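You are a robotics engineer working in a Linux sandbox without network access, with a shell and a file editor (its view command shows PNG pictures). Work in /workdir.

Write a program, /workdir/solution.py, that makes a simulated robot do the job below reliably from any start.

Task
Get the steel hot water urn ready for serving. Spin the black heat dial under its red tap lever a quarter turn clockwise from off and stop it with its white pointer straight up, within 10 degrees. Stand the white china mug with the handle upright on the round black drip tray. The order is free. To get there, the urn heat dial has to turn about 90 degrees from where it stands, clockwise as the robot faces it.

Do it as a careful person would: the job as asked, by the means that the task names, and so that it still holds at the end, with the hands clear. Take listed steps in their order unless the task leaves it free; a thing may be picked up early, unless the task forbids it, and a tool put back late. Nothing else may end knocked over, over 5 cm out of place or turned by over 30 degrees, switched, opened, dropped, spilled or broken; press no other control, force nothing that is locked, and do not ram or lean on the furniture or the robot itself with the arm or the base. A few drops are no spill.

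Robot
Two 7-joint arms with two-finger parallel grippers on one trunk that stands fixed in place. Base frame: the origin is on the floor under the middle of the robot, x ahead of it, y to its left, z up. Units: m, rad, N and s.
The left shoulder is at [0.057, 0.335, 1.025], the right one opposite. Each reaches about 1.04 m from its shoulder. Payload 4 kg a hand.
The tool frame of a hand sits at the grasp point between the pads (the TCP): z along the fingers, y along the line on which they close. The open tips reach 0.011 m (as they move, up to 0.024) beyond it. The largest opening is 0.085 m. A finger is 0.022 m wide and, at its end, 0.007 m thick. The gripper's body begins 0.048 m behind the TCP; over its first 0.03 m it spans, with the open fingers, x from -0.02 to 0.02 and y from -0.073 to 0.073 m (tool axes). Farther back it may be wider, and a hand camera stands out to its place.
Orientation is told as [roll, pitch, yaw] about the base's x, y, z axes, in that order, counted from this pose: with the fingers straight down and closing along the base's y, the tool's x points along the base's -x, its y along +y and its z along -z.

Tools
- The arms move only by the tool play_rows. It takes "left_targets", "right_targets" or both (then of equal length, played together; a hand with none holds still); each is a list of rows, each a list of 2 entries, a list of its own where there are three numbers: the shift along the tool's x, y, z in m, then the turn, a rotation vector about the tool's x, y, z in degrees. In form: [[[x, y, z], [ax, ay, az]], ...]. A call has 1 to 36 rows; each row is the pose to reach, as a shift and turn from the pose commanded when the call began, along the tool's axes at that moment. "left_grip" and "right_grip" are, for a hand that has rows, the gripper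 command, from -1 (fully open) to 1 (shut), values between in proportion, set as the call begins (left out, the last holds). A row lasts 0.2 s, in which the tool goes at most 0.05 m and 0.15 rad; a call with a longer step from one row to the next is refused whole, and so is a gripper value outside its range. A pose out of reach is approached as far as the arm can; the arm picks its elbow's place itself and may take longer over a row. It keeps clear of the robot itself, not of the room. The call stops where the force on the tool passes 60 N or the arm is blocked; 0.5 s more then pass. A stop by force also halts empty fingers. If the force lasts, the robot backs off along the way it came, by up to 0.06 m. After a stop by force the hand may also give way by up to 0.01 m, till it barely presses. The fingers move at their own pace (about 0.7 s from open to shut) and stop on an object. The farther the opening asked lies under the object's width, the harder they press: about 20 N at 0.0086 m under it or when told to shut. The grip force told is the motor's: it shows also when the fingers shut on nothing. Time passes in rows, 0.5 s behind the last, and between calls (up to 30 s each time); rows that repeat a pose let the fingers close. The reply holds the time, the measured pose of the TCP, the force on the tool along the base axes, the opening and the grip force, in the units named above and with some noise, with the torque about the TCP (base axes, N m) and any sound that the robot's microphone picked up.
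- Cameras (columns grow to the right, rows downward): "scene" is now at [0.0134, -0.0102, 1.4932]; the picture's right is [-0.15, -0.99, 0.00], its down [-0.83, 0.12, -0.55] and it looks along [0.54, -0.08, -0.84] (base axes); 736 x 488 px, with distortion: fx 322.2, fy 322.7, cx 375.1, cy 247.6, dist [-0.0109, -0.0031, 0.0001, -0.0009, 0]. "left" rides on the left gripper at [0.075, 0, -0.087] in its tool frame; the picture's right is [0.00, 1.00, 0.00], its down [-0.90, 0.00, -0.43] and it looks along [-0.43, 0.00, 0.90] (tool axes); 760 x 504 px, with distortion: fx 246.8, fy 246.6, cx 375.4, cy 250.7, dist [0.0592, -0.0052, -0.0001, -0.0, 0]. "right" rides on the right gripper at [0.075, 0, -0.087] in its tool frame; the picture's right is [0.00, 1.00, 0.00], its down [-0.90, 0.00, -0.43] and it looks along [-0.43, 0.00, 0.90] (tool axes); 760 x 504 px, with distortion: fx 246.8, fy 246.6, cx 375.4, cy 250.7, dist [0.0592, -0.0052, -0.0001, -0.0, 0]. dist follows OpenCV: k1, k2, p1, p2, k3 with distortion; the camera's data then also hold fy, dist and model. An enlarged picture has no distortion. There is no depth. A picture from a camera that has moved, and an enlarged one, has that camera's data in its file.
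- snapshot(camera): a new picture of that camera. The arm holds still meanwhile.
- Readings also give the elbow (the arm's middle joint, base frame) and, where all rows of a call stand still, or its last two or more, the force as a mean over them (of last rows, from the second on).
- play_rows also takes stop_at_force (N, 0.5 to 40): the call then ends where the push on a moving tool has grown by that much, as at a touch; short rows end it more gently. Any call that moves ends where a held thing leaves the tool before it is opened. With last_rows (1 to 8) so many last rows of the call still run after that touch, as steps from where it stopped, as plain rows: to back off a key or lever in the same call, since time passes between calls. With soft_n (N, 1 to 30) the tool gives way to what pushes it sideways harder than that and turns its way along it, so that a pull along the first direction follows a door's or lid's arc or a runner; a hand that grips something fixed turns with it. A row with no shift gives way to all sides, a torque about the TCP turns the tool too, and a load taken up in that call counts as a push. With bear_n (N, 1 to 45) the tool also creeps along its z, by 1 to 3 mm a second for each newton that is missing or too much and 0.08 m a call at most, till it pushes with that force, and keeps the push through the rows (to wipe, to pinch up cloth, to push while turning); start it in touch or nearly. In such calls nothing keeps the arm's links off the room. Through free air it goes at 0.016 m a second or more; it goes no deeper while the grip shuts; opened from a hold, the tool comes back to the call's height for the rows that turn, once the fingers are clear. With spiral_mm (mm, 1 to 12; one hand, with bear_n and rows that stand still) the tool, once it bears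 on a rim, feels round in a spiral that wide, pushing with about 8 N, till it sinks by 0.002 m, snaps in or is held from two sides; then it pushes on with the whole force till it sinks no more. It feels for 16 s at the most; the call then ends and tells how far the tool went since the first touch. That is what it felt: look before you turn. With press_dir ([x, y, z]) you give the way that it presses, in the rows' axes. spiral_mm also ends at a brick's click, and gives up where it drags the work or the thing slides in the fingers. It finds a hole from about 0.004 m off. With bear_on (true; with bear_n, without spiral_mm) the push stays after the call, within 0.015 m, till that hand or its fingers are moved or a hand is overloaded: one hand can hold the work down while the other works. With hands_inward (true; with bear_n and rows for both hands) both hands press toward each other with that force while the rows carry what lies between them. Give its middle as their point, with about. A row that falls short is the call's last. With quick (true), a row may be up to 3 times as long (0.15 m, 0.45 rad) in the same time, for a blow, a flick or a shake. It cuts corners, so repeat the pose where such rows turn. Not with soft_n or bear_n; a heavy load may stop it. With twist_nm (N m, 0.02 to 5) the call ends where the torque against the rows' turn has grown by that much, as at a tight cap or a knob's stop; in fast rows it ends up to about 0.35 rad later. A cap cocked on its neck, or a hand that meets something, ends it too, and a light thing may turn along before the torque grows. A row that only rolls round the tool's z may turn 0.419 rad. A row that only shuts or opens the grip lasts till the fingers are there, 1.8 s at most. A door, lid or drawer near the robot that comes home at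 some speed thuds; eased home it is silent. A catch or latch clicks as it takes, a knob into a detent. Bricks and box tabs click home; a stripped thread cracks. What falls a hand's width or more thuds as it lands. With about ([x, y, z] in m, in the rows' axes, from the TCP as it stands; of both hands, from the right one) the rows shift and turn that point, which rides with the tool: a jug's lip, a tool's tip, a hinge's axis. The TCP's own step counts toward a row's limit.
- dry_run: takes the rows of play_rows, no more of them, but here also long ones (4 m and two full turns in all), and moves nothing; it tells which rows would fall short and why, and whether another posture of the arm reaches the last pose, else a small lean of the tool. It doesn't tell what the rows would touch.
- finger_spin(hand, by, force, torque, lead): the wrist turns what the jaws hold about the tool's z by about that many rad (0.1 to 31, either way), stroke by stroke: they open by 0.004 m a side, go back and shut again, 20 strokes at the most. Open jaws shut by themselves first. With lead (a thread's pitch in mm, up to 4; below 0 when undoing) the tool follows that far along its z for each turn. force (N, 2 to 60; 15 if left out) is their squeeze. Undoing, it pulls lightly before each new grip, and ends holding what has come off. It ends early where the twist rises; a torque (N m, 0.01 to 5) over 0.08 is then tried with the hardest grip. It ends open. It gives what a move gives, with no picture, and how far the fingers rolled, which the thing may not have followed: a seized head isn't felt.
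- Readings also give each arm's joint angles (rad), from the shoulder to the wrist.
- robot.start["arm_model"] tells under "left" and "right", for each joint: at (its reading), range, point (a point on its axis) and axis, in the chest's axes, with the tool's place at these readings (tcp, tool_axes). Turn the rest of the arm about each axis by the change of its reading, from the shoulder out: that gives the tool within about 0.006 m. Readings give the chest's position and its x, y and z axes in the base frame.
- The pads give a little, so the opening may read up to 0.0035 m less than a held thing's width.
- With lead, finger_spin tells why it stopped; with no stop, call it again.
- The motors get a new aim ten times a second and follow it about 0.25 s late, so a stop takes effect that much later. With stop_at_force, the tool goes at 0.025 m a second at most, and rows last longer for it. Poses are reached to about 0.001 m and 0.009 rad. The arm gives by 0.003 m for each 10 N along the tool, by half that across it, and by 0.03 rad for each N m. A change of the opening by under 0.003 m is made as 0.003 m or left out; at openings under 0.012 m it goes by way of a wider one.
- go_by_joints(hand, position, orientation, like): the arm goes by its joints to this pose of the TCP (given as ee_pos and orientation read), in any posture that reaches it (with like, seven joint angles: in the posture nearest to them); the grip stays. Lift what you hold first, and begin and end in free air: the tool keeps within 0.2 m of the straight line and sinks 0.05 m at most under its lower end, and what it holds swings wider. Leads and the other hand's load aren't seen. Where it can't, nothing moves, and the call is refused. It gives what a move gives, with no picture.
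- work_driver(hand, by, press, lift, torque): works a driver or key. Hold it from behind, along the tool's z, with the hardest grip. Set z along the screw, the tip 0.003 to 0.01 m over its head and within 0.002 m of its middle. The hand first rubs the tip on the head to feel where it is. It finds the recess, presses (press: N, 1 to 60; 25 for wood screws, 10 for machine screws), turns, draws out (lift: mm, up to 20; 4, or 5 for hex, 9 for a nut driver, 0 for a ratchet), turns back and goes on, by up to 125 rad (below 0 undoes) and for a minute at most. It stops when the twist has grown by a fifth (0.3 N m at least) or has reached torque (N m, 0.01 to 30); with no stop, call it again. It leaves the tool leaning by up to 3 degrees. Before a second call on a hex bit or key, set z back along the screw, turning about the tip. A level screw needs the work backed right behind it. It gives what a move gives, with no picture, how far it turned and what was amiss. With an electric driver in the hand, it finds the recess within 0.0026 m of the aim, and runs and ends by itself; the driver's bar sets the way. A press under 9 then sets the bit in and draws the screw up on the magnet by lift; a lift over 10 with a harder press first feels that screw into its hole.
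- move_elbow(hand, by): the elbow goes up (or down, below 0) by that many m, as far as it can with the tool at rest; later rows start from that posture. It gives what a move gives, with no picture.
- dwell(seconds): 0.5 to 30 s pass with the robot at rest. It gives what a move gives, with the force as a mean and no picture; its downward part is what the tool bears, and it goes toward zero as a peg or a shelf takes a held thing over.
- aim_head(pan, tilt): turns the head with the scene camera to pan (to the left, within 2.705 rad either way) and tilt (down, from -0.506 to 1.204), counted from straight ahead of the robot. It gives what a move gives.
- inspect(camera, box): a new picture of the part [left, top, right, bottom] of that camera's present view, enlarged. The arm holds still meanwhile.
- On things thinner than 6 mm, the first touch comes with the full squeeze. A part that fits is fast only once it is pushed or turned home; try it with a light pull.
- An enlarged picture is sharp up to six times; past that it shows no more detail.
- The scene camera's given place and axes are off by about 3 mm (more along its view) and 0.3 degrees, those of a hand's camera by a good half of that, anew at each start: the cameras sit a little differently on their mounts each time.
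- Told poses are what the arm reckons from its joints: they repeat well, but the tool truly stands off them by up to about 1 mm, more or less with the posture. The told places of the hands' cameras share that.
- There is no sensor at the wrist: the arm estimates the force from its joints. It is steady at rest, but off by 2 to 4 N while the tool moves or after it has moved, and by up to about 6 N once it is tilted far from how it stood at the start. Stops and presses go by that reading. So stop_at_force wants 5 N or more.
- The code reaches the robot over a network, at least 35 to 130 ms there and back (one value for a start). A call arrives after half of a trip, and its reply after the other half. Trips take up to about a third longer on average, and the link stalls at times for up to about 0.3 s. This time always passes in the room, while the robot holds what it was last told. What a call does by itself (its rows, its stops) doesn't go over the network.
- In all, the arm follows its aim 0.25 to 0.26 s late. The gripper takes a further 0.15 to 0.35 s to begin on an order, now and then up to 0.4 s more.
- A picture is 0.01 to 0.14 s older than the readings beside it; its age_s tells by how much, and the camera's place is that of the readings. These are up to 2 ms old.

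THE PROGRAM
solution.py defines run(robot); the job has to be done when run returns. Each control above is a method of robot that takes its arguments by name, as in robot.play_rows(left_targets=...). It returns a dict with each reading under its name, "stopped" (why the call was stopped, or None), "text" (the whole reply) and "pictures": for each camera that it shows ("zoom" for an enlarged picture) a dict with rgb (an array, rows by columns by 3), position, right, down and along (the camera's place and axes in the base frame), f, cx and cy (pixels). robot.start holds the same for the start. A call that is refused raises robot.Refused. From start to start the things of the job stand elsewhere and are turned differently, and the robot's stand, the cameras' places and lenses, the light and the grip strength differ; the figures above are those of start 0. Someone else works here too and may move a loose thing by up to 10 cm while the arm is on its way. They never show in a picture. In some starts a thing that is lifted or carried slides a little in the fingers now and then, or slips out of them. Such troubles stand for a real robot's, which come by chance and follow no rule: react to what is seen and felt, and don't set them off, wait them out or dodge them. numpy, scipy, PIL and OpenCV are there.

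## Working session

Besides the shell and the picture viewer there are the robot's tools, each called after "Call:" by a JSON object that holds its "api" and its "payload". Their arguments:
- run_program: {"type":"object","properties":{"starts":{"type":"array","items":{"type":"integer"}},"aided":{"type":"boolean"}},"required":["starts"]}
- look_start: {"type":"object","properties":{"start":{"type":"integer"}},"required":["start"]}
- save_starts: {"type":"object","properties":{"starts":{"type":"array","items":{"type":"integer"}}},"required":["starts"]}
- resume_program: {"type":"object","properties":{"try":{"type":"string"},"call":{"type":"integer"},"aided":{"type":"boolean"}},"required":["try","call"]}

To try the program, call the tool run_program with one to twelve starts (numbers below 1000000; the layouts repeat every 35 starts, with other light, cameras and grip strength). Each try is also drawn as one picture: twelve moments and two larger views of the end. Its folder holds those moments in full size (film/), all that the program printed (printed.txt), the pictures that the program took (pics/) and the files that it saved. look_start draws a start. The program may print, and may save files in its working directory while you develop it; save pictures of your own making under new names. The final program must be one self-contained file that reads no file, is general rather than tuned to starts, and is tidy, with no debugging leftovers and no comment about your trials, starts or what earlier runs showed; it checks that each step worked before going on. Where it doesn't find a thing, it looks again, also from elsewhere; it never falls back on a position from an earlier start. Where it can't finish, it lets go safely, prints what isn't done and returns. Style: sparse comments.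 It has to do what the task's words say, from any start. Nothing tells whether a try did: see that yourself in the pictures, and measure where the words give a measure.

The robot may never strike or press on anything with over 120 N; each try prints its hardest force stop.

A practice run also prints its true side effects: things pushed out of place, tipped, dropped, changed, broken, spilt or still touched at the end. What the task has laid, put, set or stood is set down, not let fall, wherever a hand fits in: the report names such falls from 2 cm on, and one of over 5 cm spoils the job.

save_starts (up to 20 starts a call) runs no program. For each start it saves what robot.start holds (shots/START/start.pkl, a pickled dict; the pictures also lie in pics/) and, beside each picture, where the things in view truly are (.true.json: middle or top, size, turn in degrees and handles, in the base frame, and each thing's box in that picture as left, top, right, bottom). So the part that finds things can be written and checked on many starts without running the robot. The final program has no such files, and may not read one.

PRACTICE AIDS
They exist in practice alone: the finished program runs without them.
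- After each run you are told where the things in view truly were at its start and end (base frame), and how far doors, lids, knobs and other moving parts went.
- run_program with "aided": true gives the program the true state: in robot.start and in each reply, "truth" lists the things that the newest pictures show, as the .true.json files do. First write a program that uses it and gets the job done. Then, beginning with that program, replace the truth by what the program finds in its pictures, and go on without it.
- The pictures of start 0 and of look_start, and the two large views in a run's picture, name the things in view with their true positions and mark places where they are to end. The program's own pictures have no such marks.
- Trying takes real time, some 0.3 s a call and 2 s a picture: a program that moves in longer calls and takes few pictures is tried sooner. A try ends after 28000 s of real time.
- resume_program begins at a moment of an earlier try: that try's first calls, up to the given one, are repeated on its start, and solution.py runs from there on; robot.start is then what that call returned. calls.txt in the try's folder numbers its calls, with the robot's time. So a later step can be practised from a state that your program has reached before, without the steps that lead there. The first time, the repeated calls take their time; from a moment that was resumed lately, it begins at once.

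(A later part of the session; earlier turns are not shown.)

Call:
{"api": "run_program", "payload": {"starts": [0,1], "aided": true}}

```text
start 0: the program ran to its end; ended at 112 s after 73 calls; force stops 0; side effects: none; picture: runs/005_start0/film.png
truly, at the start (base frame, m): urn heat dial middle [0.771, -0.02, 0.768], turned to 0.0 degrees (shut 0.0, open 180.0); mug middle [0.664, 0.295, 0.757], turned -137.0 degrees; urn drip grid top [0.628, 0.009, 0.728], turned 160.0 degrees; urn tap lever middle [0.739, -0.031, 0.908], turned to 0.0 degrees (shut 0.0, open 60.0); drip tray middle [0.622, 0.014, 0.719], turned -135.0 degrees; urn cord middle [0.794, -0.245, 0.618]; urn lid middle [0.907, 0.03, 1.071], turned -70.0 degrees; urn plug middle [0.734, -0.38, 0.62], turned -135.0 degrees
truly, at the end (base frame, m): urn heat dial middle [0.771, -0.02, 0.768], turned to 90.8 degrees (shut 0.0, open 180.0); mug middle [0.615, 0.013, 0.775], turned -179.0 degrees; urn drip grid top [0.628, 0.009, 0.728], turned 160.0 degrees; urn tap lever middle [0.739, -0.031, 0.908], turned to 0.0 degrees (shut 0.0, open 60.0); thermometer needle middle [0.772, -0.011, 0.988], turned to -68.3 degrees (shut -120.0, open 120.0); drip tray middle [0.622, 0.014, 0.719], turned -135.0 degrees; urn lid middle [0.907, 0.03, 1.071], turned -70.0 degrees; hot water urn middle [0.879, 0.02, 0.877], turned -70.0 degrees
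truly, parts that move: urn heat dial turns from 0 (shut) to 180 (open) degrees: 0 at the start, 0 to 90.8 on the way, 90.8 at the end; urn tap lever turns from 0 (shut) to 60 (open) degrees: 0 at the start, 0 to 0 on the way, 0 at the end; thermometer needle turns from -120 (shut) to 120 (open) degrees: -80 at the start, -80 to -68.3 on the way, -68.3 at the end
0.0 None []
shut 96.5 [0.6676, 0.3304, 0.8012] [-0.079, 0.749, -0.075, 1.794, -0.042, 0.113, 0.145] F [2.3, -0.1, 2.5] T [-0.43, 0.14, -0.07] w 0.008 20.6 None []
   truth [('urn heat dial', 90.8, None), ('mug', [0.655, 0.288, 0.759], 5)]
lift 97.6 [0.6648, 0.3337, 0.811] [-0.07, 0.724, -0.059, 1.799, -0.04, 0.134, 0.143] F [1.2, -0.1, -2.6] T [-0.11, 0.09, -0.16] w 0.008 19.5 None []
still 98.8 [0.665, 0.3337, 0.8114] [-0.07, 0.724, -0.061, 1.799, -0.04, 0.134, 0.143] F [1.0, -0.2, -2.8] T [-0.04, 0.03, -0.2] w 0.008 19.6 None []
   truth [('urn heat dial', 90.8, None), ('mug', [0.652, 0.292, 0.768], 5)]
carry 101.1 [0.653, 0.1738, 0.8165] [0.014, 0.754, -0.255, 1.745, 0.068, 0.194, 0.29] F [2.3, 1.0, -1.6] T [-0.19, 0.18, -0.22] w 0.008 19.3 None []
   truth [('urn heat dial', 90.8, None), ('mug', [0.624, 0.141, 0.773], 5)]
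up 102.2 [0.6533, 0.1746, 0.83] [-0.002, 0.731, -0.272, 1.731, 0.068, 0.236, 0.297] F [1.1, 0.5, -3.1] T [-0.15, 0.04, -0.16] w 0.008 20.1 None []
over 104.2 [0.6395, 0.0458, 0.8317] [0.391, 0.749, -0.07, 1.641, 0.028, 0.267, 0.061] F [1.0, 1.6, -2.9] T [-0.27, 0.08, -0.24] w 0.008 19.7 None []
still 105.4 [0.6399, 0.0461, 0.8316] [0.389, 0.749, -0.072, 1.641, 0.028, 0.265, 0.061] F [0.5, 1.8, -2.7] T [-0.35, 0.0, -0.22] w 0.008 20.2 None []
   truth [('urn heat dial', 90.8, None), ('mug', [0.61, 0.014, 0.789], 5)]
set 107.9 [0.6403, 0.0464, 0.8196] [0.387, 0.771, -0.072, 1.646, 0.028, 0.241, 0.063] F [2.8, 0.9, -1.5] T [-0.23, 0.32, -0.2] w 0.008 19.9 stopped in row 10 (left hand): the force on the tool changed by as much as was asked; the commanded pose now lies on the row's line, as far along as the tool got ["stopped in row 10 (left hand): the force on the tool changed by as much as was asked; the commanded pose now lies on the row's line, as far along as the tool got"]
still 109.0 [0.6405, 0.0465, 0.8196] [0.389, 0.77, -0.072, 1.646, 0.028, 0.239, 0.063] F [2.5, 0.8, -2.5] T [-0.2, 0.32, -0.2] w 0.008 20.0 None []
   truth [('urn heat dial', 90.8, None), ('mug', [0.611, 0.014, 0.777], 5)]
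open 111.2 [0.6405, 0.0465, 0.8195] [0.389, 0.771, -0.072, 1.646, 0.028, 0.239, 0.063] F [1.5, 1.2, -0.1] T [-0.29, 0.25, -0.15] w 0.0397 0.1 None []
away 112.4 [0.6394, 0.0464, 0.931] [0.38, 0.597, -0.086, 1.543, 0.021, 0.517, 0.059] F [1.9, 1.1, -1.7] T [-0.21, 0.1, -0.29] w 0.0399 0.1 None []
   truth [('urn heat dial', 90.8, None), ('mug', [0.615, 0.013, 0.775], 0)]
   truth [('urn heat dial', 90.8, None), ('mug', [0.615, 0.013, 0.775], 0)]

start 1: the program ran to its end; ended at 122 s after 73 calls; force stops 0; side effects: none; picture: runs/005_start1/film.png
truly, at the start (base frame, m): urn heat dial middle [0.431, -0.559, 0.768], turned to 0.0 degrees (shut 0.0, open 180.0); mug middle [0.549, -0.255, 0.757], turned 40.0 degrees; urn drip grid top [0.35, -0.438, 0.728], turned 115.0 degrees; urn tap lever middle [0.4, -0.545, 0.908], turned to 0.0 degrees (shut 0.0, open 60.0); urn lid middle [0.562, -0.62, 1.071], turned -115.0 degrees; drip tray middle [0.35, -0.43, 0.719], turned 180.0 degrees; hot water urn middle [0.536, -0.608, 0.877], turned -115.0 degrees
truly, at the end (base frame, m): urn heat dial middle [0.431, -0.559, 0.768], turned to 89.9 degrees (shut 0.0, open 180.0); mug middle [0.49, -0.391, 0.757], turned 102.0 degrees; urn drip grid top [0.371, -0.46, 0.728], turned 122.0 degrees; urn tap lever middle [0.4, -0.545, 0.908], turned to 0.0 degrees (shut 0.0, open 60.0); drip tray middle [0.37, -0.452, 0.719], turned -173.0 degrees; urn lid middle [0.562, -0.62, 1.071], turned -115.0 degrees; hot water urn middle [0.536, -0.608, 0.877], turned -115.0 degrees; urn cord middle [0.287, -0.735, 0.618]
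truly, parts that move: urn heat dial turns from 0 (shut) to 180 (open) degrees: 0 at the start, 0 to 89.9 on the way, 89.9 at the end; urn tap lever turns from 0 (shut) to 60 (open) degrees: 0 at the start, 0 to 0 on the way, 0 at the end; thermometer needle turns from -120 (shut) to 120 (open) degrees: -80 at the start, -80 to -76.5 on the way, -76.5 at the end
 the tool got ["stopped in row 2 (right hand): the force on the tool changed by as much as was asked; the commanded pose now lies on the row's line, as far along as the tool got"]
still 102.4 [0.5551, -0.2911, 0.8125] [0.073, 0.668, 0.002, 1.744, -0.005, 0.644, 0.094] F [1.2, 0.8, 1.3] T [-0.2, 0.07, -0.07] w 0.0401 0.1 None []
shut 105.0 [0.5551, -0.2911, 0.8125] [0.075, 0.668, 0.002, 1.744, -0.005, 0.644, 0.094] F [0.4, 0.1, 0.7] T [-0.15, 0.04, -0.07] w 0.0 28.3 None []
   truth [('urn heat dial', 89.9, None), ('mug', [0.537, -0.348, 0.757], 0)]
lift 105.8 [0.5555, -0.2921, 0.8136] [0.066, 0.663, -0.003, 1.751, -0.009, 0.635, 0.101] F [-1.3, 0.2, 1.7] T [-0.18, -0.15, -0.05] w 0.0 28.5 None []
still 107.0 [0.5556, -0.2921, 0.8136] [0.066, 0.663, -0.003, 1.751, -0.009, 0.635, 0.101] F [-1.3, 0.3, 1.7] T [-0.2, -0.16, -0.05] w 0.0 28.1 None []
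   truth [('urn heat dial', 89.9, None), ('mug', [0.537, -0.348, 0.757], 0)]
carry 109.3 [0.4384, -0.3852, 0.8159] [-0.04, 0.487, 0.127, 2.133, -0.108, 0.438, -0.075] F [0.7, 1.1, 0.7] T [-0.3, 0.19, 0.07] w 0.0 27.6 None []
   truth [('urn heat dial', 89.9, None), ('mug', [0.49, -0.391, 0.757], 0)]
up 110.1 [0.439, -0.3836, 0.8308] [-0.03, 0.454, 0.134, 2.115, -0.096, 0.492, -0.079] F [0.5, -0.6, -0.9] T [0.05, 0.05, -0.02] w 0.0 27.9 None []
over 112.2 [0.3375, -0.4656, 0.8316] [-0.407, 0.344, 0.082, 2.334, -0.112, 0.384, 0.269] F [1.8, 0.5, 0.3] T [-0.15, 0.28, 0.02] w 0.0 27.9 None []
still 113.4 [0.3378, -0.4655, 0.8314] [-0.403, 0.344, 0.084, 2.334, -0.11, 0.384, 0.267] F [1.8, 0.7, 0.3] T [-0.18, 0.29, 0.02] w 0.0 27.4 None []
   truth [('urn heat dial', 89.9, None), ('mug', [0.49, -0.391, 0.757], 0)]
set 117.2 [0.3381, -0.465, 0.8012] [-0.429, 0.436, 0.051, 2.365, -0.134, 0.262, 0.29] F [-0.2, 0.3, 3.0] T [-0.2, -0.02, 0.0] w 0.0 28.2 None []
still 118.4 [0.3384, -0.4652, 0.8016] [-0.429, 0.436, 0.052, 2.363, -0.134, 0.262, 0.29] F [-0.1, 0.4, 2.9] T [-0.21, 0.0, 0.0] w 0.0 27.7 None []
   truth [('urn heat dial', 89.9, None), ('mug', [0.49, -0.391, 0.757], 0)]
open 120.6 [0.3384, -0.4652, 0.8016] [-0.429, 0.436, 0.052, 2.363, -0.134, 0.262, 0.29] F [-0.1, 0.4, 2.8] T [-0.21, -0.01, -0.01] w 0.0401 0.0 None []
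away 122.0 [0.3378, -0.4654, 0.9307] [-0.356, 0.098, 0.126, 2.182, -0.038, 0.771, 0.19] F [0.3, -0.2, 0.5] T [-0.14, 0.15, -0.01] w 0.0401 0.0 None []
   truth [('urn heat dial', 89.9, None), ('mug', [0.49, -0.391, 0.757], 0)]
   truth [('urn heat dial', 89.9, None), ('mug', [0.49, -0.391, 0.757], 0)]
```

```bash
cd /workdir; head -62 runs/005_start0/printed.txt | cut -c1-260; echo ...; sed -n 62,85p runs/005_start0/printed.txt | cut -c1-260; ls runs/005_start0/pics/*.png
```

```text
retreat 1.6 [0.357, 0.3146, 1.0295] [-1.063, 0.061, -1.148, 1.892, 0.061, 1.22, 3.037] F [1.1, 0.9, 0.1] T [-0.17, 0.18, 0.0] w 0.0853 0.1 None []
  asked [0.1084 0.6027 1.0339] [-1.4  -0.05  0.    1.95  0.    1.24  1.5 ]
park 6.8 [0.1081, 0.6021, 1.0338] [-1.401, -0.049, -0.002, 1.95, 0.0, 1.243, 1.499] F [0.4, 0.0, 2.4] T [-0.11, 0.04, 0.03] w 0.0853 0.0 None []
retreat 8.5 [0.3393, -0.2293, 1.0293] [-0.48, 0.028, -0.833, 1.899, 0.023, 1.216, 2.786] F [0.3, 0.0, -0.4] T [-0.08, 0.14, -0.16] w 0.0853 0.1 None []
  asked [ 0.1085 -0.6027  1.034 ] [-1.4  -0.05  0.    1.95  0.    1.24  1.5 ]
park 12.9 [0.1082, -0.6026, 1.034] [-1.267, -0.052, 0.124, 1.951, 0.009, 1.243, 1.489] F [-0.1, 1.2, -1.0] T [-0.18, 0.15, -0.02] w 0.0853 0.0 None []
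   truth [('urn heat dial', 0.0, None), ('mug', [0.664, 0.295, 0.757], 0)]
True
  asked [ 0.3051 -0.2008  1.034 ] [ 0.4804 -0.05    0.      1.95    0.      1.24    0.    ]
tuck 19.5 [0.3048, -0.2005, 1.034] [0.305, -0.045, -0.168, 1.944, -0.007, 1.241, 0.012] F [0.6, -0.5, -0.9] T [0.04, 0.1, -0.06] w 0.0853 0.1 None []
  asked [ 0.6882 -0.0499  0.8167] [ 0.4623  0.9874 -0.0047  1.9711 -0.1333 -0.9534  0.0311]
stage 26.5 [0.6878, -0.0502, 0.8165] [0.468, 0.986, 0.002, 1.972, -0.133, -0.949, 0.026] F [1.8, 1.3, 1.6] T [-0.2, 0.77, 0.04] w 0.0853 0.0 None []
   truth [('urn heat dial', 0.0, None), ('mug', [0.664, 0.295, 0.757], 0)]
pre 27.9 [0.7253, -0.0342, 0.7787] [0.567, 1.26, 0.094, 1.796, -0.227, -1.265, 0.143] F [0.2, 2.8, 1.5] T [-0.18, 0.73, -0.31] w 0.05 0.2 None []
in 29.9 [0.7572, -0.024, 0.7702] [0.55, 1.292, 0.103, 1.672, -0.206, -1.175, 0.15] F [0.8, 1.3, 0.7] T [-0.14, 0.67, 0.0] w 0.05 0.1 None []
still 31.0 [0.7572, -0.0239, 0.7705] [0.552, 1.29, 0.103, 1.674, -0.206, -1.173, 0.15] F [1.0, 1.4, 1.0] T [-0.16, 0.7, 0.0] w 0.05 0.1 None []
shut 33.9 [0.7569, -0.0234, 0.7704] [0.552, 1.288, 0.105, 1.674, -0.204, -1.169, 0.155] F [1.6, 4.8, 0.8] T [-0.16, 0.74, 0.2] w 0.0296 19.6 None []
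   truth [('urn heat dial', 0.0, None), ('mug', [0.664, 0.295, 0.757], 0)]
turn 36.9 [0.7576, -0.0247, 0.7706] [0.346, 1.293, -0.084, 1.677, 0.04, -1.196, -0.248] F [-0.3, 6.1, 1.0] T [-0.12, 0.68, -0.41] w 0.0296 19.1 None []
   truth [('urn heat dial', 30.3, None), ('mug', [0.664, 0.295, 0.757], 0)]
open 38.9 [0.7571, -0.0256, 0.7716] [0.349, 1.292, -0.086, 1.681, 0.026, -1.197, -0.244] F [0.8, 1.8, 1.6] T [-0.09, 0.69, -0.08] w 0.05 0.0 None []
out 39.6 [0.7205, -0.0393, 0.7712] [0.347, 1.285, -0.087, 1.812, 0.024, -1.323, -0.236] F [1.6, 2.9, 2.3] T [-0.15, 0.77, -0.21] w 0.05 0.0 None []
   truth [('urn heat dial', 30.3, None), ('mug', [0.664, 0.295, 0.757], 0)]
pre 41.3 [0.7244, -0.0339, 0.7783] [0.553, 1.26, 0.079, 1.798, -0.216, -1.271, 0.162] F [0.7, 3.6, 0.4] T [-0.13, 0.7, -0.29] w 0.05 0.0 None []
in 43.2 [0.7571, -0.0244, 0.77] [0.539, 1.285, 0.084, 1.674, -0.206, -1.164, 0.173] F [0.5, 2.7, 1.6] T [-0.2, 0.7, -0.2] w 0.05 0.0 None []
still 44.4 [0.7574, -0.0241, 0.7705] [0.539, 1.285, 0.084, 1.674, -0.206, -1.164, 0.171] F [1.3, 2.6, 1.3] T [-0.16, 0.67, -0.16] w 0.05 0.0 None []
shut 47.3 [0.7572, -0.0233, 0.7703] [0.538, 1.285, 0.084, 1.674, -0.201, -1.164, 0.171] F [0.6, 6.1, -0.2] T [-0.13, 0.42, -0.48] w 0.0296 19.7 None []
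   truth [('urn heat dial', 30.4, None), ('mug', [0.664, 0.295, 0.757], 0)]
turn 50.1 [0.7574, -0.0244, 0.7703] [0.335, 1.295, -0.105, 1.677, 0.037, -1.194, -0.229] F [-0.1, 4.9, 2.0] T [-0.15, 0.95, -0.06] w 0.0296 19.6 None []
   truth [('urn heat dial', 60.6, None), ('mug', [0.664, 0.295, 0.757], 0)]
open 52.1 [0.7582, -0.0264, 0.771] [0.332, 1.293, -0.103, 1.679, 0.04, -1.194, -0.23] F [1.1, 3.0, 1.7] T [-0.22, 0.8, -0.24] w 0.05 0.1 None []
out 53.2 [0.7199, -0.0394, 0.7707] [0.33, 1.285, -0.108, 1.813, 0.038, -1.318, -0.222] F [0.9, 2.8, 1.3] T [0.0, 0.71, -0.22] w 0.05 0.0 None []
   truth [('urn heat dial', 60.6, None), ('mug', [0.664, 0.295, 0.757], 0)]
pre 54.8 [0.7244, -0.0341, 0.7786] [0.543, 1.257, 0.056, 1.798, -0.225, -1.267, 0.182] F [1.1, 3.0, -0.4] T [-0.09, 0.5, -0.19] w 0.05 0.0 None []
in 56.8 [0.7585, -0.0247, 0.7709] [0.524, 1.288, 0.066, 1.67, -0.199, -1.175, 0.188] F [1.4, 3.4, 1.9] T [-0.19, 0.84, -0.26] w 0.05 0.1 None []
still 57.9 [0.7582, -0.0245, 0.7706] [0.524, 1.288, 0.066, 1.67, -0.197, -1.175, 0.188] F [1.1, 3.3, 1.8] T [-0.18, 0.81, -0.25] w 0.05 0.0 None []
shut 60.8 [0.7576, -0.023, 0.7705] [0.524, 1.288, 0.066, 1.67, -0.194, -1.175, 0.187] F [0.5, 4.5, 1.5] T [-0.09, 0.83, 0.09] w 0.0296 19.5 None []
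   truth [('urn heat dial', 60.6, None), ('mug', [0.664, 0.295, 0.757], 0)]
turn 63.6 [0.7581, -0.0242, 0.7704] [0.325, 1.3, -0.117, 1.674, 0.044, -1.201, -0.209] F [-1.4, 5.0, 2.4] T [-0.17, 0.76, 0.02] w 0.0296 18.8 None []
   truth [('urn heat dial', 90.4, None), ('mug', [0.664, 0.295, 0.757], 0)]
open 65.6 [0.7588, -0.0255, 0.7711] [0.325, 1.302, -0.12, 1.672, 0.035, -1.206, -0.213] F [1.5, 2.2, 1.4] T [-0.12, 0.72, -0.12] w 0.05 0.1 None []
out 66.6 [0.7207, -0.0396, 0.7716] [0.321, 1.292, -0.124, 1.81, 0.035, -1.332, -0.206] F [1.8, 2.0, 1.9] T [-0.12, 0.77, -0.11] w 0.05 0.1 None []
   truth [('urn heat dial', 90.8, None), ('mug', [0.664, 0.295, 0.757], 0)]
stage 68.1 [0.6885, -0.0497, 0.8165] [0.45, 0.99, -0.019, 1.97, -0.131, -0.96, 0.047] F [0.6, 2.4, 0.1] T [-0.17, 0.35, -0.26] w 0.05 0.0 None []
   truth [('urn heat dial', 90.8, None), ('mug', [0.664, 0.295, 0.757], 0)]
  asked [ 0.3051 -0.2008  1.034 ] [ 0.4804 -0.05    0.      1.95    0.      1.24    0.    ]
tuck 75.2 [0.3049, -0.2006, 1.0334] [0.452, -0.047, -0.026, 1.948, -0.002, 1.241, 0.0] F [1.3, 0.9, -0.3] T [-0.06, 0.29, -0.13] w 0.05 0.1 None []
  asked [ 0.1085 -0.6027  1.034 ] [-1.4  -0.05  0.    1.95  0.    1.24  1.5 ]
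park 80.6 [0.1082, -0.6028, 1.0342] [-1.223, -0.054, 0.164, 1.953, 0.012, 1.243, 1.487] F [0.3, -0.2, -0.8] T [0.07, 0.24, -0.09] w 0.05 0.1 None []
True
  asked [0.3362 0.3106 1.0339] [ 0.0654 -0.05    0.      1.95    0.      1.24    0.    ]
tuck 85.6 [0.3364, 0.3109, 1.0342] [0.014, -0.047, -0.045, 1.946, -0.005, 1.244, 0.009] F [0.0, 2.1, 2.5] T [-0.38, 0.01, -0.14] w 0.0853 0.1 None []
  asked [0.6664 0.3319 0.899 ] [-0.068   0.5685 -0.0602  1.7249 -0.0287  0.3623  0.1151]
above 89.0 [0.6662, 0.3321, 0.8987] [-0.063, 0.569, -0.052, 1.726, -0.045, 0.361, 0.134] F [2.5, 0.4, 0.9] T [-0.14, 0.48, -0.24] w 0.0853 0.0 None []
   truth [('urn heat dial', 90.8, None), ('mug', [0.664, 0.295, 0.757], 0)]
   truth [('urn heat dial', 90.8, None), ('mug', [0.664, 0.295, 0.757], 0)]
pre 90.6 [0.6666, 0.3317, 0.8397] [-0.059, 0.67, -0.051, 1.777, -0.047, 0.209, 0.131] F [2.0, -1.0, 1.2] T [0.02, 0.22, -0.14] w 0.0403 0.0 None []
   truth [('urn heat dial', 90.8, None), ('mug', [0.664, 0.295, 0.757], 0)]
down 92.8 [0.6669, 0.3322, 0.798] [-0.072, 0.754, -0.065, 1.798, -0.04, 0.106, 0.145] F [3.2, 1.3, 1.8] T [-0.23, 0.43, -0.11] w 0.0403 0.2 None []
still 93.9 [0.667, 0.3322, 0.7985] [-0.072, 0.752, -0.065, 1.798, -0.042, 0.106, 0.145] F [3.2, 1.3, 1.8] T [-0.24, 0.44, -0.09] w 0.0403 0.0 None []
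shut 96.5 [0.6676, 0.3304, 0.8012] [-0.079, 0.749, -0.075, 1.794, -0.042, 0.113, 0.145] F [2.3, -0.1, 2.5] T [-0.43, 0.14, -0.07] w 0.008 20.6 None []
   truth [('urn heat dial', 90.8, None), ('mug', [0.655, 0.288, 0.759], 5)]
...
   truth [('urn heat dial', 90.8, None), ('mug', [0.655, 0.288, 0.759], 5)]
lift 97.6 [0.6648, 0.3337, 0.811] [-0.07, 0.724, -0.059, 1.799, -0.04, 0.134, 0.143] F [1.2, -0.1, -2.6] T [-0.11, 0.09, -0.16] w 0.008 19.5 None []
still 98.8 [0.665, 0.3337, 0.8114] [-0.07, 0.724, -0.061, 1.799, -0.04, 0.134, 0.143] F [1.0, -0.2, -2.8] T [-0.04, 0.03, -0.2] w 0.008 19.6 None []
   truth [('urn heat dial', 90.8, None), ('mug', [0.652, 0.292, 0.768], 5)]
carry 101.1 [0.653, 0.1738, 0.8165] [0.014, 0.754, -0.255, 1.745, 0.068, 0.194, 0.29] F [2.3, 1.0, -1.6] T [-0.19, 0.18, -0.22] w 0.008 19.3 None []
   truth [('urn heat dial', 90.8, None), ('mug', [0.624, 0.141, 0.773], 5)]
up 102.2 [0.6533, 0.1746, 0.83] [-0.002, 0.731, -0.272, 1.731, 0.068, 0.236, 0.297] F [1.1, 0.5, -3.1] T [-0.15, 0.04, -0.16] w 0.008 20.1 None []
over 104.2 [0.6395, 0.0458, 0.8317] [0.391, 0.749, -0.07, 1.641, 0.028, 0.267, 0.061] F [1.0, 1.6, -2.9] T [-0.27, 0.08, -0.24] w 0.008 19.7 None []
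still 105.4 [0.6399, 0.0461, 0.8316] [0.389, 0.749, -0.072, 1.641, 0.028, 0.265, 0.061] F [0.5, 1.8, -2.7] T [-0.35, 0.0, -0.22] w 0.008 20.2 None []
   truth [('urn heat dial', 90.8, None), ('mug', [0.61, 0.014, 0.789], 5)]
set 107.9 [0.6403, 0.0464, 0.8196] [0.387, 0.771, -0.072, 1.646, 0.028, 0.241, 0.063] F [2.8, 0.9, -1.5] T [-0.23, 0.32, -0.2] w 0.008 19.9 stopped in row 10 (left hand): the force on the tool changed by as much as was asked; the commanded pose now lies on the
still 109.0 [0.6405, 0.0465, 0.8196] [0.389, 0.77, -0.072, 1.646, 0.028, 0.239, 0.063] F [2.5, 0.8, -2.5] T [-0.2, 0.32, -0.2] w 0.008 20.0 None []
   truth [('urn heat dial', 90.8, None), ('mug', [0.611, 0.014, 0.777], 5)]
open 111.2 [0.6405, 0.0465, 0.8195] [0.389, 0.771, -0.072, 1.646, 0.028, 0.239, 0.063] F [1.5, 1.2, -0.1] T [-0.29, 0.25, -0.15] w 0.0397 0.1 None []
away 112.4 [0.6394, 0.0464, 0.931] [0.38, 0.597, -0.086, 1.543, 0.021, 0.517, 0.059] F [1.9, 1.1, -1.7] T [-0.21, 0.1, -0.29] w 0.0399 0.1 None []
   truth [('urn heat dial', 90.8, None), ('mug', [0.615, 0.013, 0.775], 0)]
   truth [('urn heat dial', 90.8, None), ('mug', [0.615, 0.013, 0.775], 0)]
runs/005_start0/pics/000_left.png
runs/005_start0/pics/000_right.png
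runs/005_start0/pics/000_scene.png
runs/005_start0/pics/008_scene.png
runs/005_start0/pics/013_right.png
runs/005_start0/pics/019_right.png
runs/005_start0/pics/020_zoom.png
runs/005_start0/pics/021_zoom.png
runs/005_start0/pics/023_right.png
runs/005_start0/pics/027_right.png
runs/005_start0/pics/033_right.png
runs/005_start0/pics/035_right.png
runs/005_start0/pics/039_right.png
runs/005_start0/pics/045_right.png
runs/005_start0/pics/047_right.png
runs/005_start0/pics/051_right.png
runs/005_start0/pics/053_right.png
runs/005_start0/pics/054_zoom.png
runs/005_start0/pics/062_left.png
runs/005_start0/pics/063_scene.png
runs/005_start0/pics/065_left.png
runs/005_start0/pics/070_left.png
runs/005_start0/pics/073_left.png
runs/005_start0/pics/074_zoom.png
runs/005_start0/pics/076_left.png
runs/005_start0/pics/081_left.png
runs/005_start0/pics/085_left.png
runs/005_start0/pics/088_left.png
runs/005_start0/pics/089_scene.png
```

```bash
cd /workdir; head -80 runs/005_start1/printed.txt | cut -c1-260; ls runs/005_start1/pics/*.png
```

```text
retreat 1.8 [0.2602, 0.1072, 1.0304] [0.744, 0.009, -0.091, 1.906, 0.0, 1.225, 2.309] F [-0.4, 0.3, -1.1] T [-0.15, -0.14, 0.06] w 0.0852 0.0 None []
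  asked [0.1084 0.6025 1.0338] [-1.4  -0.05  0.    1.95  0.    1.24  1.5 ]
park 7.9 [0.1085, 0.6029, 1.0336] [-1.257, -0.054, 0.138, 1.955, 0.005, 1.237, 1.492] F [0.4, -0.5, 1.5] T [0.08, 0.05, 0.06] w 0.0852 0.1 None []
retreat 8.8 [0.3382, -0.4482, 1.0303] [0.124, -0.003, 0.534, 1.918, 0.003, 1.222, -2.73] F [0.4, 0.0, 0.3] T [-0.04, 0.07, 0.06] w 0.0852 0.0 None []
  asked [ 0.108  -0.6028  1.0339] [-1.4  -0.05  0.    1.95  0.    1.24  1.5 ]
park 21.7 [0.1081, -0.6031, 1.0338] [-1.23, -0.054, 0.164, 1.955, 0.007, 1.239, 1.494] F [-0.2, 0.0, 0.3] T [0.0, -0.01, 0.0] w 0.0852 0.0 None []
   truth [('urn heat dial', 0.0, None), ('mug', [0.549, -0.255, 0.757], 0)]
True
  asked [0.2707 0.1503 1.0338] [ 0.7  -0.05  0.    1.95  0.    1.24  0.  ]
tuck 28.8 [0.2706, 0.1505, 1.0337] [0.579, -0.045, -0.113, 1.946, -0.007, 1.243, 0.007] F [0.9, 1.2, -0.1] T [-0.07, 0.27, 0.0] w 0.0852 0.0 None []
  asked [ 0.3707 -0.4948  0.8167] [ 1.5496  1.2667  0.393   1.0746 -1.3405 -0.3446  0.6963]
stage 34.1 [0.3705, -0.495, 0.8164] [1.543, 1.265, 0.374, 1.07, -1.344, -0.358, 0.714] F [0.3, 0.2, 0.7] T [0.41, -0.1, -0.06] w 0.0852 0.0 None []
   truth [('urn heat dial', 0.0, None), ('mug', [0.549, -0.255, 0.757], 0)]
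pre 35.6 [0.3978, -0.5222, 0.7764] [1.45, 1.529, 0.257, 0.871, -0.859, -0.717, 0.141] F [1.5, 0.0, -0.6] T [0.21, -0.22, -0.19] w 0.0504 0.0 None []
in 37.7 [0.418, -0.5427, 0.7707] [1.407, 1.597, 0.251, 0.684, -0.941, -0.635, 0.271] F [0.0, 1.7, 2.7] T [0.42, -0.11, -0.04] w 0.0504 0.1 stopped in row 1 (left hand): the force on the tool changed by as much as was asked; the commanded pose now lies on the r
still 38.9 [0.4179, -0.5427, 0.7705] [1.407, 1.599, 0.251, 0.684, -0.939, -0.637, 0.269] F [0.7, 1.2, 3.0] T [0.53, 0.03, -0.12] w 0.0504 0.1 None []
shut 41.2 [0.4152, -0.5447, 0.7713] [1.41, 1.6, 0.253, 0.681, -0.935, -0.637, 0.272] F [-0.8, -1.2, 3.3] T [0.54, -0.19, -0.61] w 0.0269 20.2 None []
   truth [('urn heat dial', 0.5, None), ('mug', [0.549, -0.255, 0.757], 0)]
turn 44.3 [0.4142, -0.5464, 0.7745] [1.396, 1.553, 0.113, 0.553, -1.454, -0.569, 1.377] F [-1.9, 6.2, 4.1] T [0.4, 0.01, -0.68] w 0.0269 20.0 None []
   truth [('urn heat dial', 29.5, None), ('mug', [0.549, -0.255, 0.757], 0)]
open 47.0 [0.4142, -0.5463, 0.7746] [1.396, 1.552, 0.117, 0.56, -1.445, -0.565, 1.367] F [1.5, 1.2, 0.5] T [0.34, -0.05, -0.25] w 0.0497 0.0 None []
out 47.9 [0.3811, -0.5281, 0.7729] [1.464, 1.484, 0.159, 0.747, -1.36, -0.614, 1.18] F [0.9, -1.1, 0.6] T [0.35, -0.02, 0.15] w 0.0497 0.0 None []
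   truth [('urn heat dial', 29.4, None), ('mug', [0.549, -0.255, 0.757], 0)]
pre 49.6 [0.3972, -0.5226, 0.7737] [1.377, 1.527, 0.054, 0.855, -0.768, -0.787, 0.265] F [-0.4, 0.2, 0.0] T [0.32, -0.28, 0.02] w 0.0497 0.1 None []
in 51.8 [0.4173, -0.5444, 0.771] [1.351, 1.604, 0.051, 0.658, -0.833, -0.7, 0.38] F [-1.8, 1.6, 2.9] T [0.5, 0.01, 0.04] w 0.0499 0.1 stopped in row 1 (left hand): the force on the tool changed by as much as was asked; the commanded pose now lies on the row's 
still 53.0 [0.4173, -0.5444, 0.771] [1.351, 1.604, 0.052, 0.658, -0.831, -0.7, 0.377] F [-1.4, 0.8, 2.9] T [0.5, 0.0, 0.04] w 0.0497 0.1 None []
shut 55.9 [0.4154, -0.5445, 0.7712] [1.349, 1.599, 0.056, 0.674, -0.805, -0.7, 0.342] F [-2.1, 0.8, 3.9] T [0.6, 0.03, -0.49] w 0.0269 20.0 None []
   truth [('urn heat dial', 29.6, None), ('mug', [0.549, -0.255, 0.757], 0)]
turn 58.7 [0.4144, -0.5465, 0.7747] [1.361, 1.56, -0.035, 0.543, -1.325, -0.62, 1.4] F [-2.5, 2.6, 3.3] T [0.34, 0.05, -0.6] w 0.0269 20.4 None []
   truth [('urn heat dial', 59.9, None), ('mug', [0.549, -0.255, 0.757], 0)]
open 61.1 [0.4144, -0.5465, 0.7749] [1.36, 1.559, -0.035, 0.546, -1.321, -0.618, 1.396] F [0.1, -0.1, 0.6] T [0.35, -0.15, -0.05] w 0.0497 0.1 None []
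out 62.1 [0.3807, -0.5288, 0.7739] [1.414, 1.487, -0.003, 0.735, -1.244, -0.684, 1.223] F [0.8, 0.2, -0.7] T [0.33, -0.24, -0.11] w 0.0497 0.0 None []
   truth [('urn heat dial', 59.9, None), ('mug', [0.549, -0.255, 0.757], 0)]
pre 63.8 [0.3973, -0.5224, 0.7737] [1.321, 1.536, -0.087, 0.852, -0.668, -0.84, 0.316] F [0.8, -2.2, -0.3] T [0.27, -0.24, 0.21] w 0.0497 0.0 None []
in 65.9 [0.4173, -0.5441, 0.7717] [1.309, 1.604, -0.089, 0.661, -0.735, -0.735, 0.433] F [-1.5, 2.8, 3.0] T [0.51, -0.15, 0.0] w 0.0499 0.7 stopped in row 1 (left hand): the force on the tool changed by as much as was asked; the commanded pose now lies on the 
still 67.1 [0.4173, -0.5441, 0.7717] [1.309, 1.602, -0.089, 0.663, -0.733, -0.735, 0.431] F [-1.4, 2.4, 3.0] T [0.48, -0.15, 0.02] w 0.0499 0.8 None []
shut 69.5 [0.4158, -0.5449, 0.7714] [1.307, 1.599, -0.089, 0.672, -0.723, -0.73, 0.419] F [-1.3, -2.1, 2.5] T [0.46, -0.05, -0.16] w 0.0271 20.3 None []
   truth [('urn heat dial', 59.9, None), ('mug', [0.549, -0.255, 0.757], 0)]
turn 72.3 [0.4147, -0.5471, 0.7748] [1.333, 1.566, -0.155, 0.532, -1.239, -0.651, 1.438] F [-2.7, 2.6, 2.8] T [0.13, -0.2, -0.27] w 0.0271 20.4 None []
   truth [('urn heat dial', 89.9, None), ('mug', [0.549, -0.255, 0.757], 0)]
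open 75.0 [0.4145, -0.547, 0.7747] [1.332, 1.562, -0.154, 0.541, -1.234, -0.649, 1.431] F [1.2, 2.9, -0.4] T [0.18, -0.18, -0.34] w 0.0499 0.0 None []
out 76.1 [0.3809, -0.5299, 0.7741] [1.375, 1.492, -0.129, 0.723, -1.166, -0.726, 1.272] F [1.6, 0.4, -0.4] T [0.29, -0.16, -0.16] w 0.0499 0.0 None []
   truth [('urn heat dial', 89.9, None), ('mug', [0.549, -0.255, 0.757], 0)]
stage 77.5 [0.3689, -0.4945, 0.8158] [1.295, 1.264, -0.208, 1.056, -1.086, -0.661, 0.937] F [0.7, -0.6, 0.4] T [0.25, -0.17, -0.01] w 0.0499 0.0 None []
   truth [('urn heat dial', 89.9, None), ('mug', [0.549, -0.255, 0.757], 0)]
  asked [0.2707 0.1503 1.0338] [ 0.7  -0.05  0.    1.95  0.    1.24  0.  ]
tuck 84.0 [0.2707, 0.1504, 1.0337] [0.726, -0.049, 0.026, 1.951, -0.002, 1.241, 0.005] F [-2.0, 0.8, 0.6] T [-0.15, -0.43, 0.04] w 0.0499 0.2 None []
  asked [0.1084 0.6025 1.0338] [-1.4  -0.05  0.    1.95  0.    1.24  1.5 ]
park 89.9 [0.1083, 0.6029, 1.034] [-1.328, -0.051, 0.072, 1.951, 0.002, 1.241, 1.497] F [0.0, 0.1, 1.2] T [0.11, 0.01, 0.08] w 0.0499 0.1 None []
True
  asked [ 0.3327 -0.2839  1.0339] [ 0.1632 -0.05    0.      1.95    0.      1.24    0.    ]
tuck 95.0 [0.3326, -0.2835, 1.0341] [0.073, -0.047, -0.089, 1.946, -0.002, 1.243, -0.002] F [-0.9, -2.7, 0.1] T [0.33, -0.14, 0.08] w 0.0852 0.0 None []
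  asked [ 0.555  -0.2915  0.899 ] [ 0.0592  0.5302 -0.0169  1.6526  0.0011  0.8717  0.0895]
above 97.4 [0.555, -0.2921, 0.8987] [0.068, 0.531, -0.002, 1.651, -0.009, 0.874, 0.096] F [-0.4, -1.2, 1.0] T [0.07, -0.11, -0.08] w 0.0852 0.1 None []
   truth [('urn heat dial', 89.9, None), ('mug', [0.549, -0.255, 0.757], 0)]
   truth [('urn heat dial', 89.9, None), ('mug', [0.549, -0.255, 0.757], 0)]
pre 99.0 [0.555, -0.2906, 0.8396] [0.063, 0.62, -0.009, 1.726, -0.012, 0.709, 0.108] F [-0.6, -0.1, 0.5] T [-0.1, -0.06, 0.02] w 0.0401 0.0 None []
   truth [('urn heat dial', 89.9, None), ('mug', [0.537, -0.347, 0.757], 0)]
down 101.2 [0.556, -0.2903, 0.8125] [0.079, 0.665, 0.003, 1.752, -0.005, 0.627, 0.091] F [-0.1, 1.1, 1.1] T [-0.16, -0.13, -0.05] w 0.0401 0.1 stopped in row 2 (right hand): the force on the tool changed by as much as was asked; the commanded pose now lies on 
still 102.4 [0.5551, -0.2911, 0.8125] [0.073, 0.668, 0.002, 1.744, -0.005, 0.644, 0.094] F [1.2, 0.8, 1.3] T [-0.2, 0.07, -0.07] w 0.0401 0.1 None []
shut 105.0 [0.5551, -0.2911, 0.8125] [0.075, 0.668, 0.002, 1.744, -0.005, 0.644, 0.094] F [0.4, 0.1, 0.7] T [-0.15, 0.04, -0.07] w 0.0 28.3 None []
   truth [('urn heat dial', 89.9, None), ('mug', [0.537, -0.348, 0.757], 0)]
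lift 105.8 [0.5555, -0.2921, 0.8136] [0.066, 0.663, -0.003, 1.751, -0.009, 0.635, 0.101] F [-1.3, 0.2, 1.7] T [-0.18, -0.15, -0.05] w 0.0 28.5 None []
still 107.0 [0.5556, -0.2921, 0.8136] [0.066, 0.663, -0.003, 1.751, -0.009, 0.635, 0.101] F [-1.3, 0.3, 1.7] T [-0.2, -0.16, -0.05] w 0.0 28.1 None []
   truth [('urn heat dial', 89.9, None), ('mug', [0.537, -0.348, 0.757], 0)]
carry 109.3 [0.4384, -0.3852, 0.8159] [-0.04, 0.487, 0.127, 2.133, -0.108, 0.438, -0.075] F [0.7, 1.1, 0.7] T [-0.3, 0.19, 0.07] w 0.0 27.6 None []
   truth [('urn heat dial', 89.9, None), ('mug', [0.49, -0.391, 0.757], 0)]
up 110.1 [0.439, -0.3836, 0.8308] [-0.03, 0.454, 0.134, 2.115, -0.096, 0.492, -0.079] F [0.5, -0.6, -0.9] T [0.05, 0.05, -0.02] w 0.0 27.9 None []
over 112.2 [0.3375, -0.4656, 0.8316] [-0.407, 0.344, 0.082, 2.334, -0.112, 0.384, 0.269] F [1.8, 0.5, 0.3] T [-0.15, 0.28, 0.02] w 0.0 27.9 None []
still 113.4 [0.3378, -0.4655, 0.8314] [-0.403, 0.344, 0.084, 2.334, -0.11, 0.384, 0.267] F [1.8, 0.7, 0.3] T [-0.18, 0.29, 0.02] w 0.0 27.4 None []
   truth [('urn heat dial', 89.9, None), ('mug', [0.49, -0.391, 0.757], 0)]
set 117.2 [0.3381, -0.465, 0.8012] [-0.429, 0.436, 0.051, 2.365, -0.134, 0.262, 0.29] F [-0.2, 0.3, 3.0] T [-0.2, -0.02, 0.0] w 0.0 28.2 None []
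still 118.4 [0.3384, -0.4652, 0.8016] [-0.429, 0.436, 0.052, 2.363, -0.134, 0.262, 0.29] F [-0.1, 0.4, 2.9] T [-0.21, 0.0, 0.0] w 0.0 27.7 None []
   truth [('urn heat dial', 89.9, None), ('mug', [0.49, -0.391, 0.757], 0)]
open 120.6 [0.3384, -0.4652, 0.8016] [-0.429, 0.436, 0.052, 2.363, -0.134, 0.262, 0.29] F [-0.1, 0.4, 2.8] T [-0.21, -0.01, -0.01] w 0.0401 0.0 None []
away 122.0 [0.3378, -0.4654, 0.9307] [-0.356, 0.098, 0.126, 2.182, -0.038, 0.771, 0.19] F [0.3, -0.2, 0.5] T [-0.14, 0.15, -0.01] w 0.0401 0.0 None []
   truth [('urn heat dial', 89.9, None), ('mug', [0.49, -0.391, 0.757], 0)]
   truth [('urn heat dial', 89.9, None), ('mug', [0.49, -0.391, 0.757], 0)]
runs/005_start1/pics/000_left.png
runs/005_start1/pics/000_right.png
runs/005_start1/pics/000_scene.png
runs/005_start1/pics/008_scene.png
runs/005_start1/pics/013_left.png
runs/005_start1/pics/019_left.png
runs/005_start1/pics/020_zoom.png
runs/005_start1/pics/021_zoom.png
runs/005_start1/pics/023_left.png
runs/005_start1/pics/027_left.png
runs/005_start1/pics/033_left.png
runs/005_start1/pics/036_left.png
runs/005_start1/pics/039_left.png
runs/005_start1/pics/046_left.png
runs/005_start1/pics/048_left.png
runs/005_start1/pics/052_left.png
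runs/005_start1/pics/054_left.png
runs/005_start1/pics/055_zoom.png
runs/005_start1/pics/063_right.png
runs/005_start1/pics/064_scene.png
runs/005_start1/pics/066_right.png
runs/005_start1/pics/071_right.png
runs/005_start1/pics/074_right.png
runs/005_start1/pics/075_zoom.png
runs/005_start1/pics/077_right.png
runs/005_start1/pics/082_right.png
runs/005_start1/pics/086_right.png
runs/005_start1/pics/089_right.png
runs/005_start1/pics/090_scene.png
```

View /workdir/runs/005_start0/film.png

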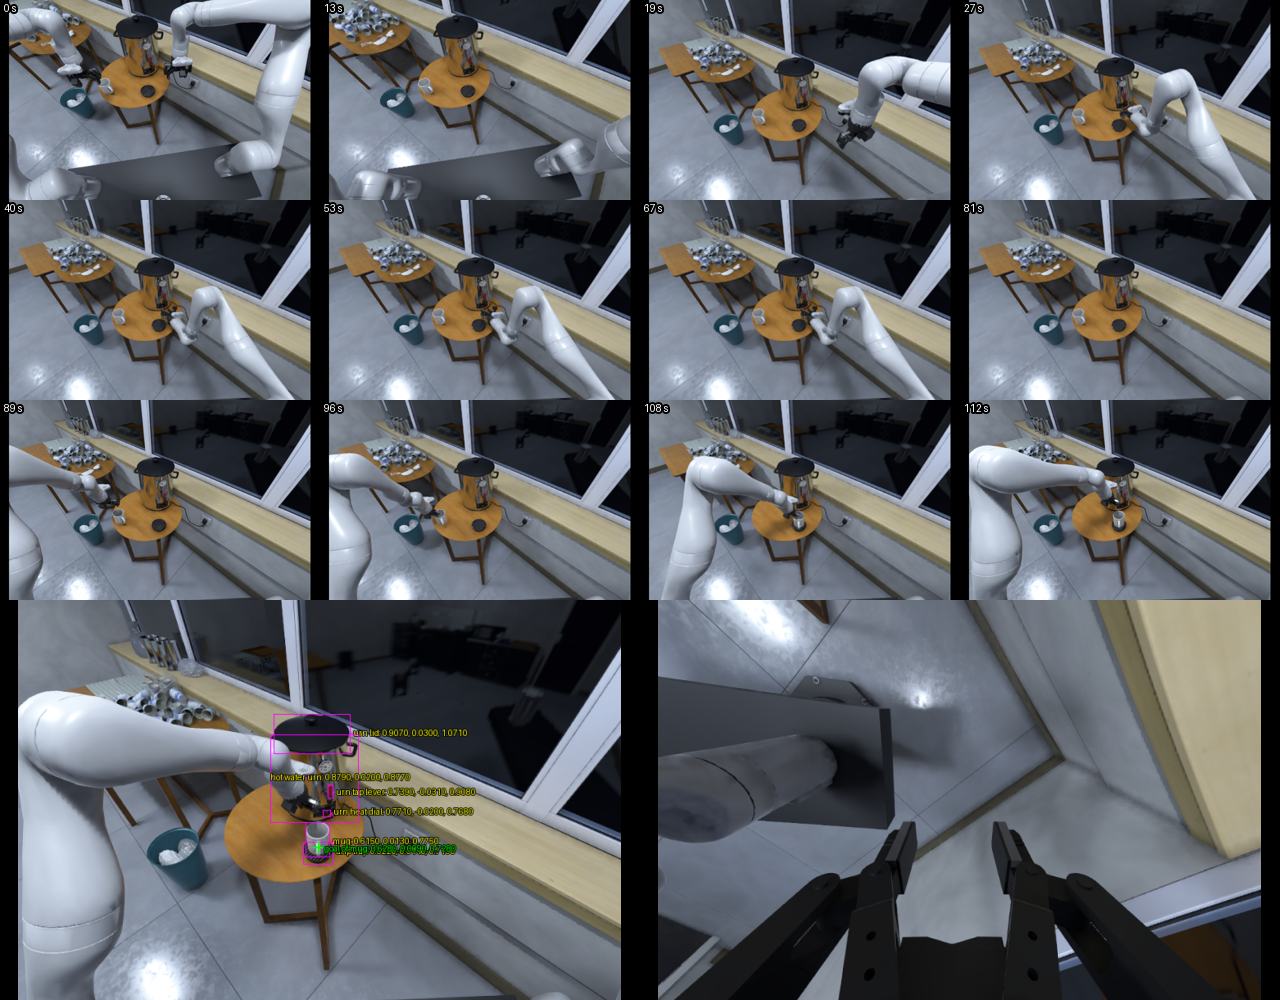

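View /workdir/runs/005_start1/film.png

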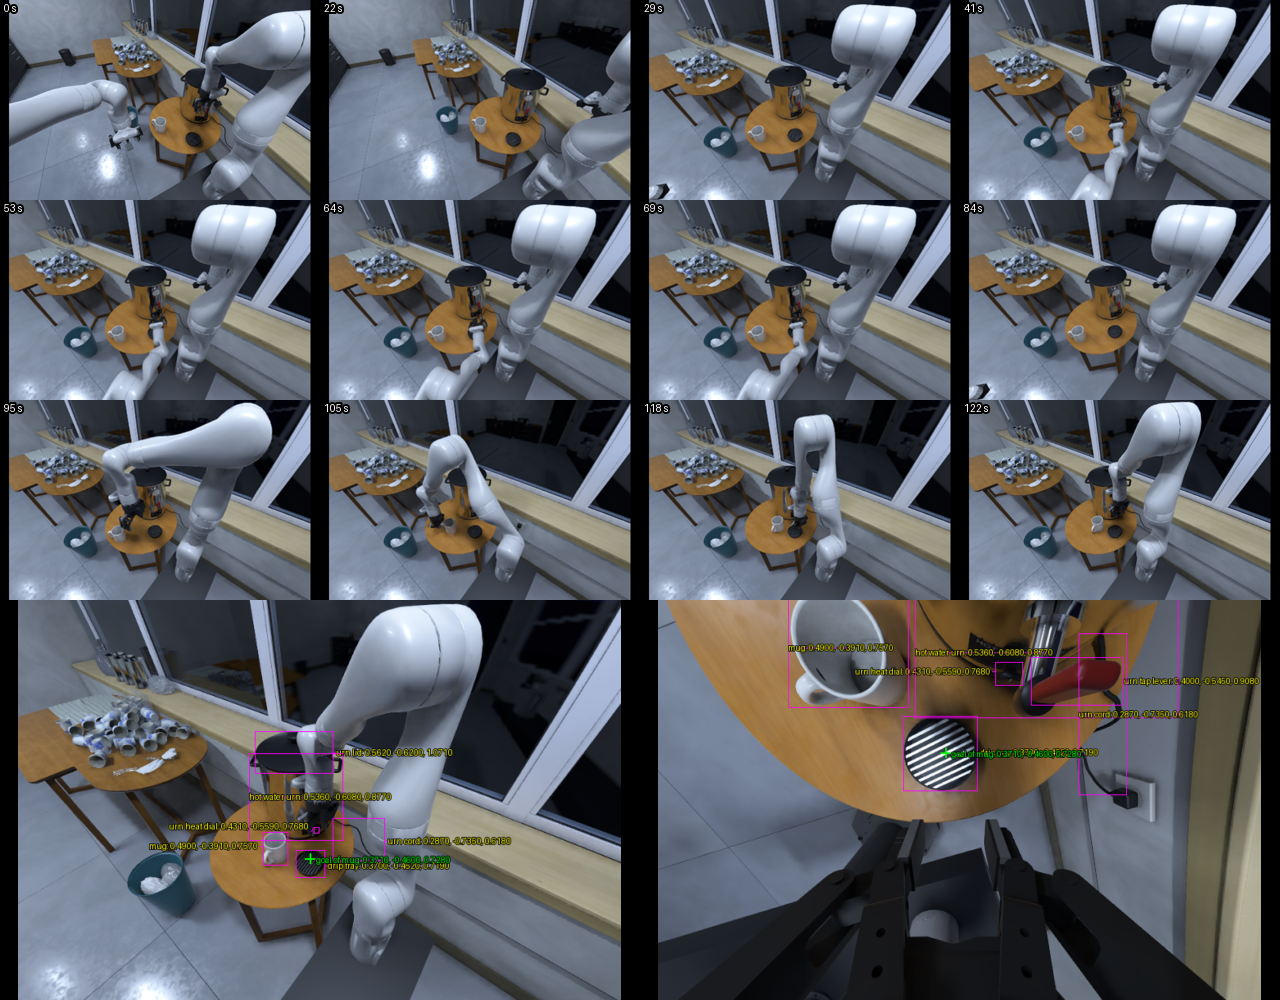

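```bash
cd /workdir; python -c "
from PIL import Image
P='runs/005_start1/pics/'
im=Image.new('RGB',(1500,1000))
for i,n in enumerate(['008_scene','064_scene','090_scene']):
    im.paste(Image.open(P+n+'.png').crop((250,150,500,400)).resize((500,500),Image.BICUBIC),(i*500,0))
for i,n in enumerate(['013_left','054_left']):
    im.paste(Image.open(P+n+'.png'),(i*750,500))
im.save('pics/a.png')
P='runs/005_start0/pics/'
im=Image.new('RGB',(1520,1512))
for i,n in enumerate(['013_right','019_right','062_left','065_left','073_left','076_left']):
    im.paste(Image.open(P+n+'.png'),(i%2*760,i//2*504))
im.save('pics/b.png')
"; ls runs/005_start1/pics/ | grep -v png | head
```

```text
000_left.json
000_right.json
000_scene.json
008_scene.json
013_left.json
019_left.json
020_zoom.json
021_zoom.json
023_left.json
027_left.json
```

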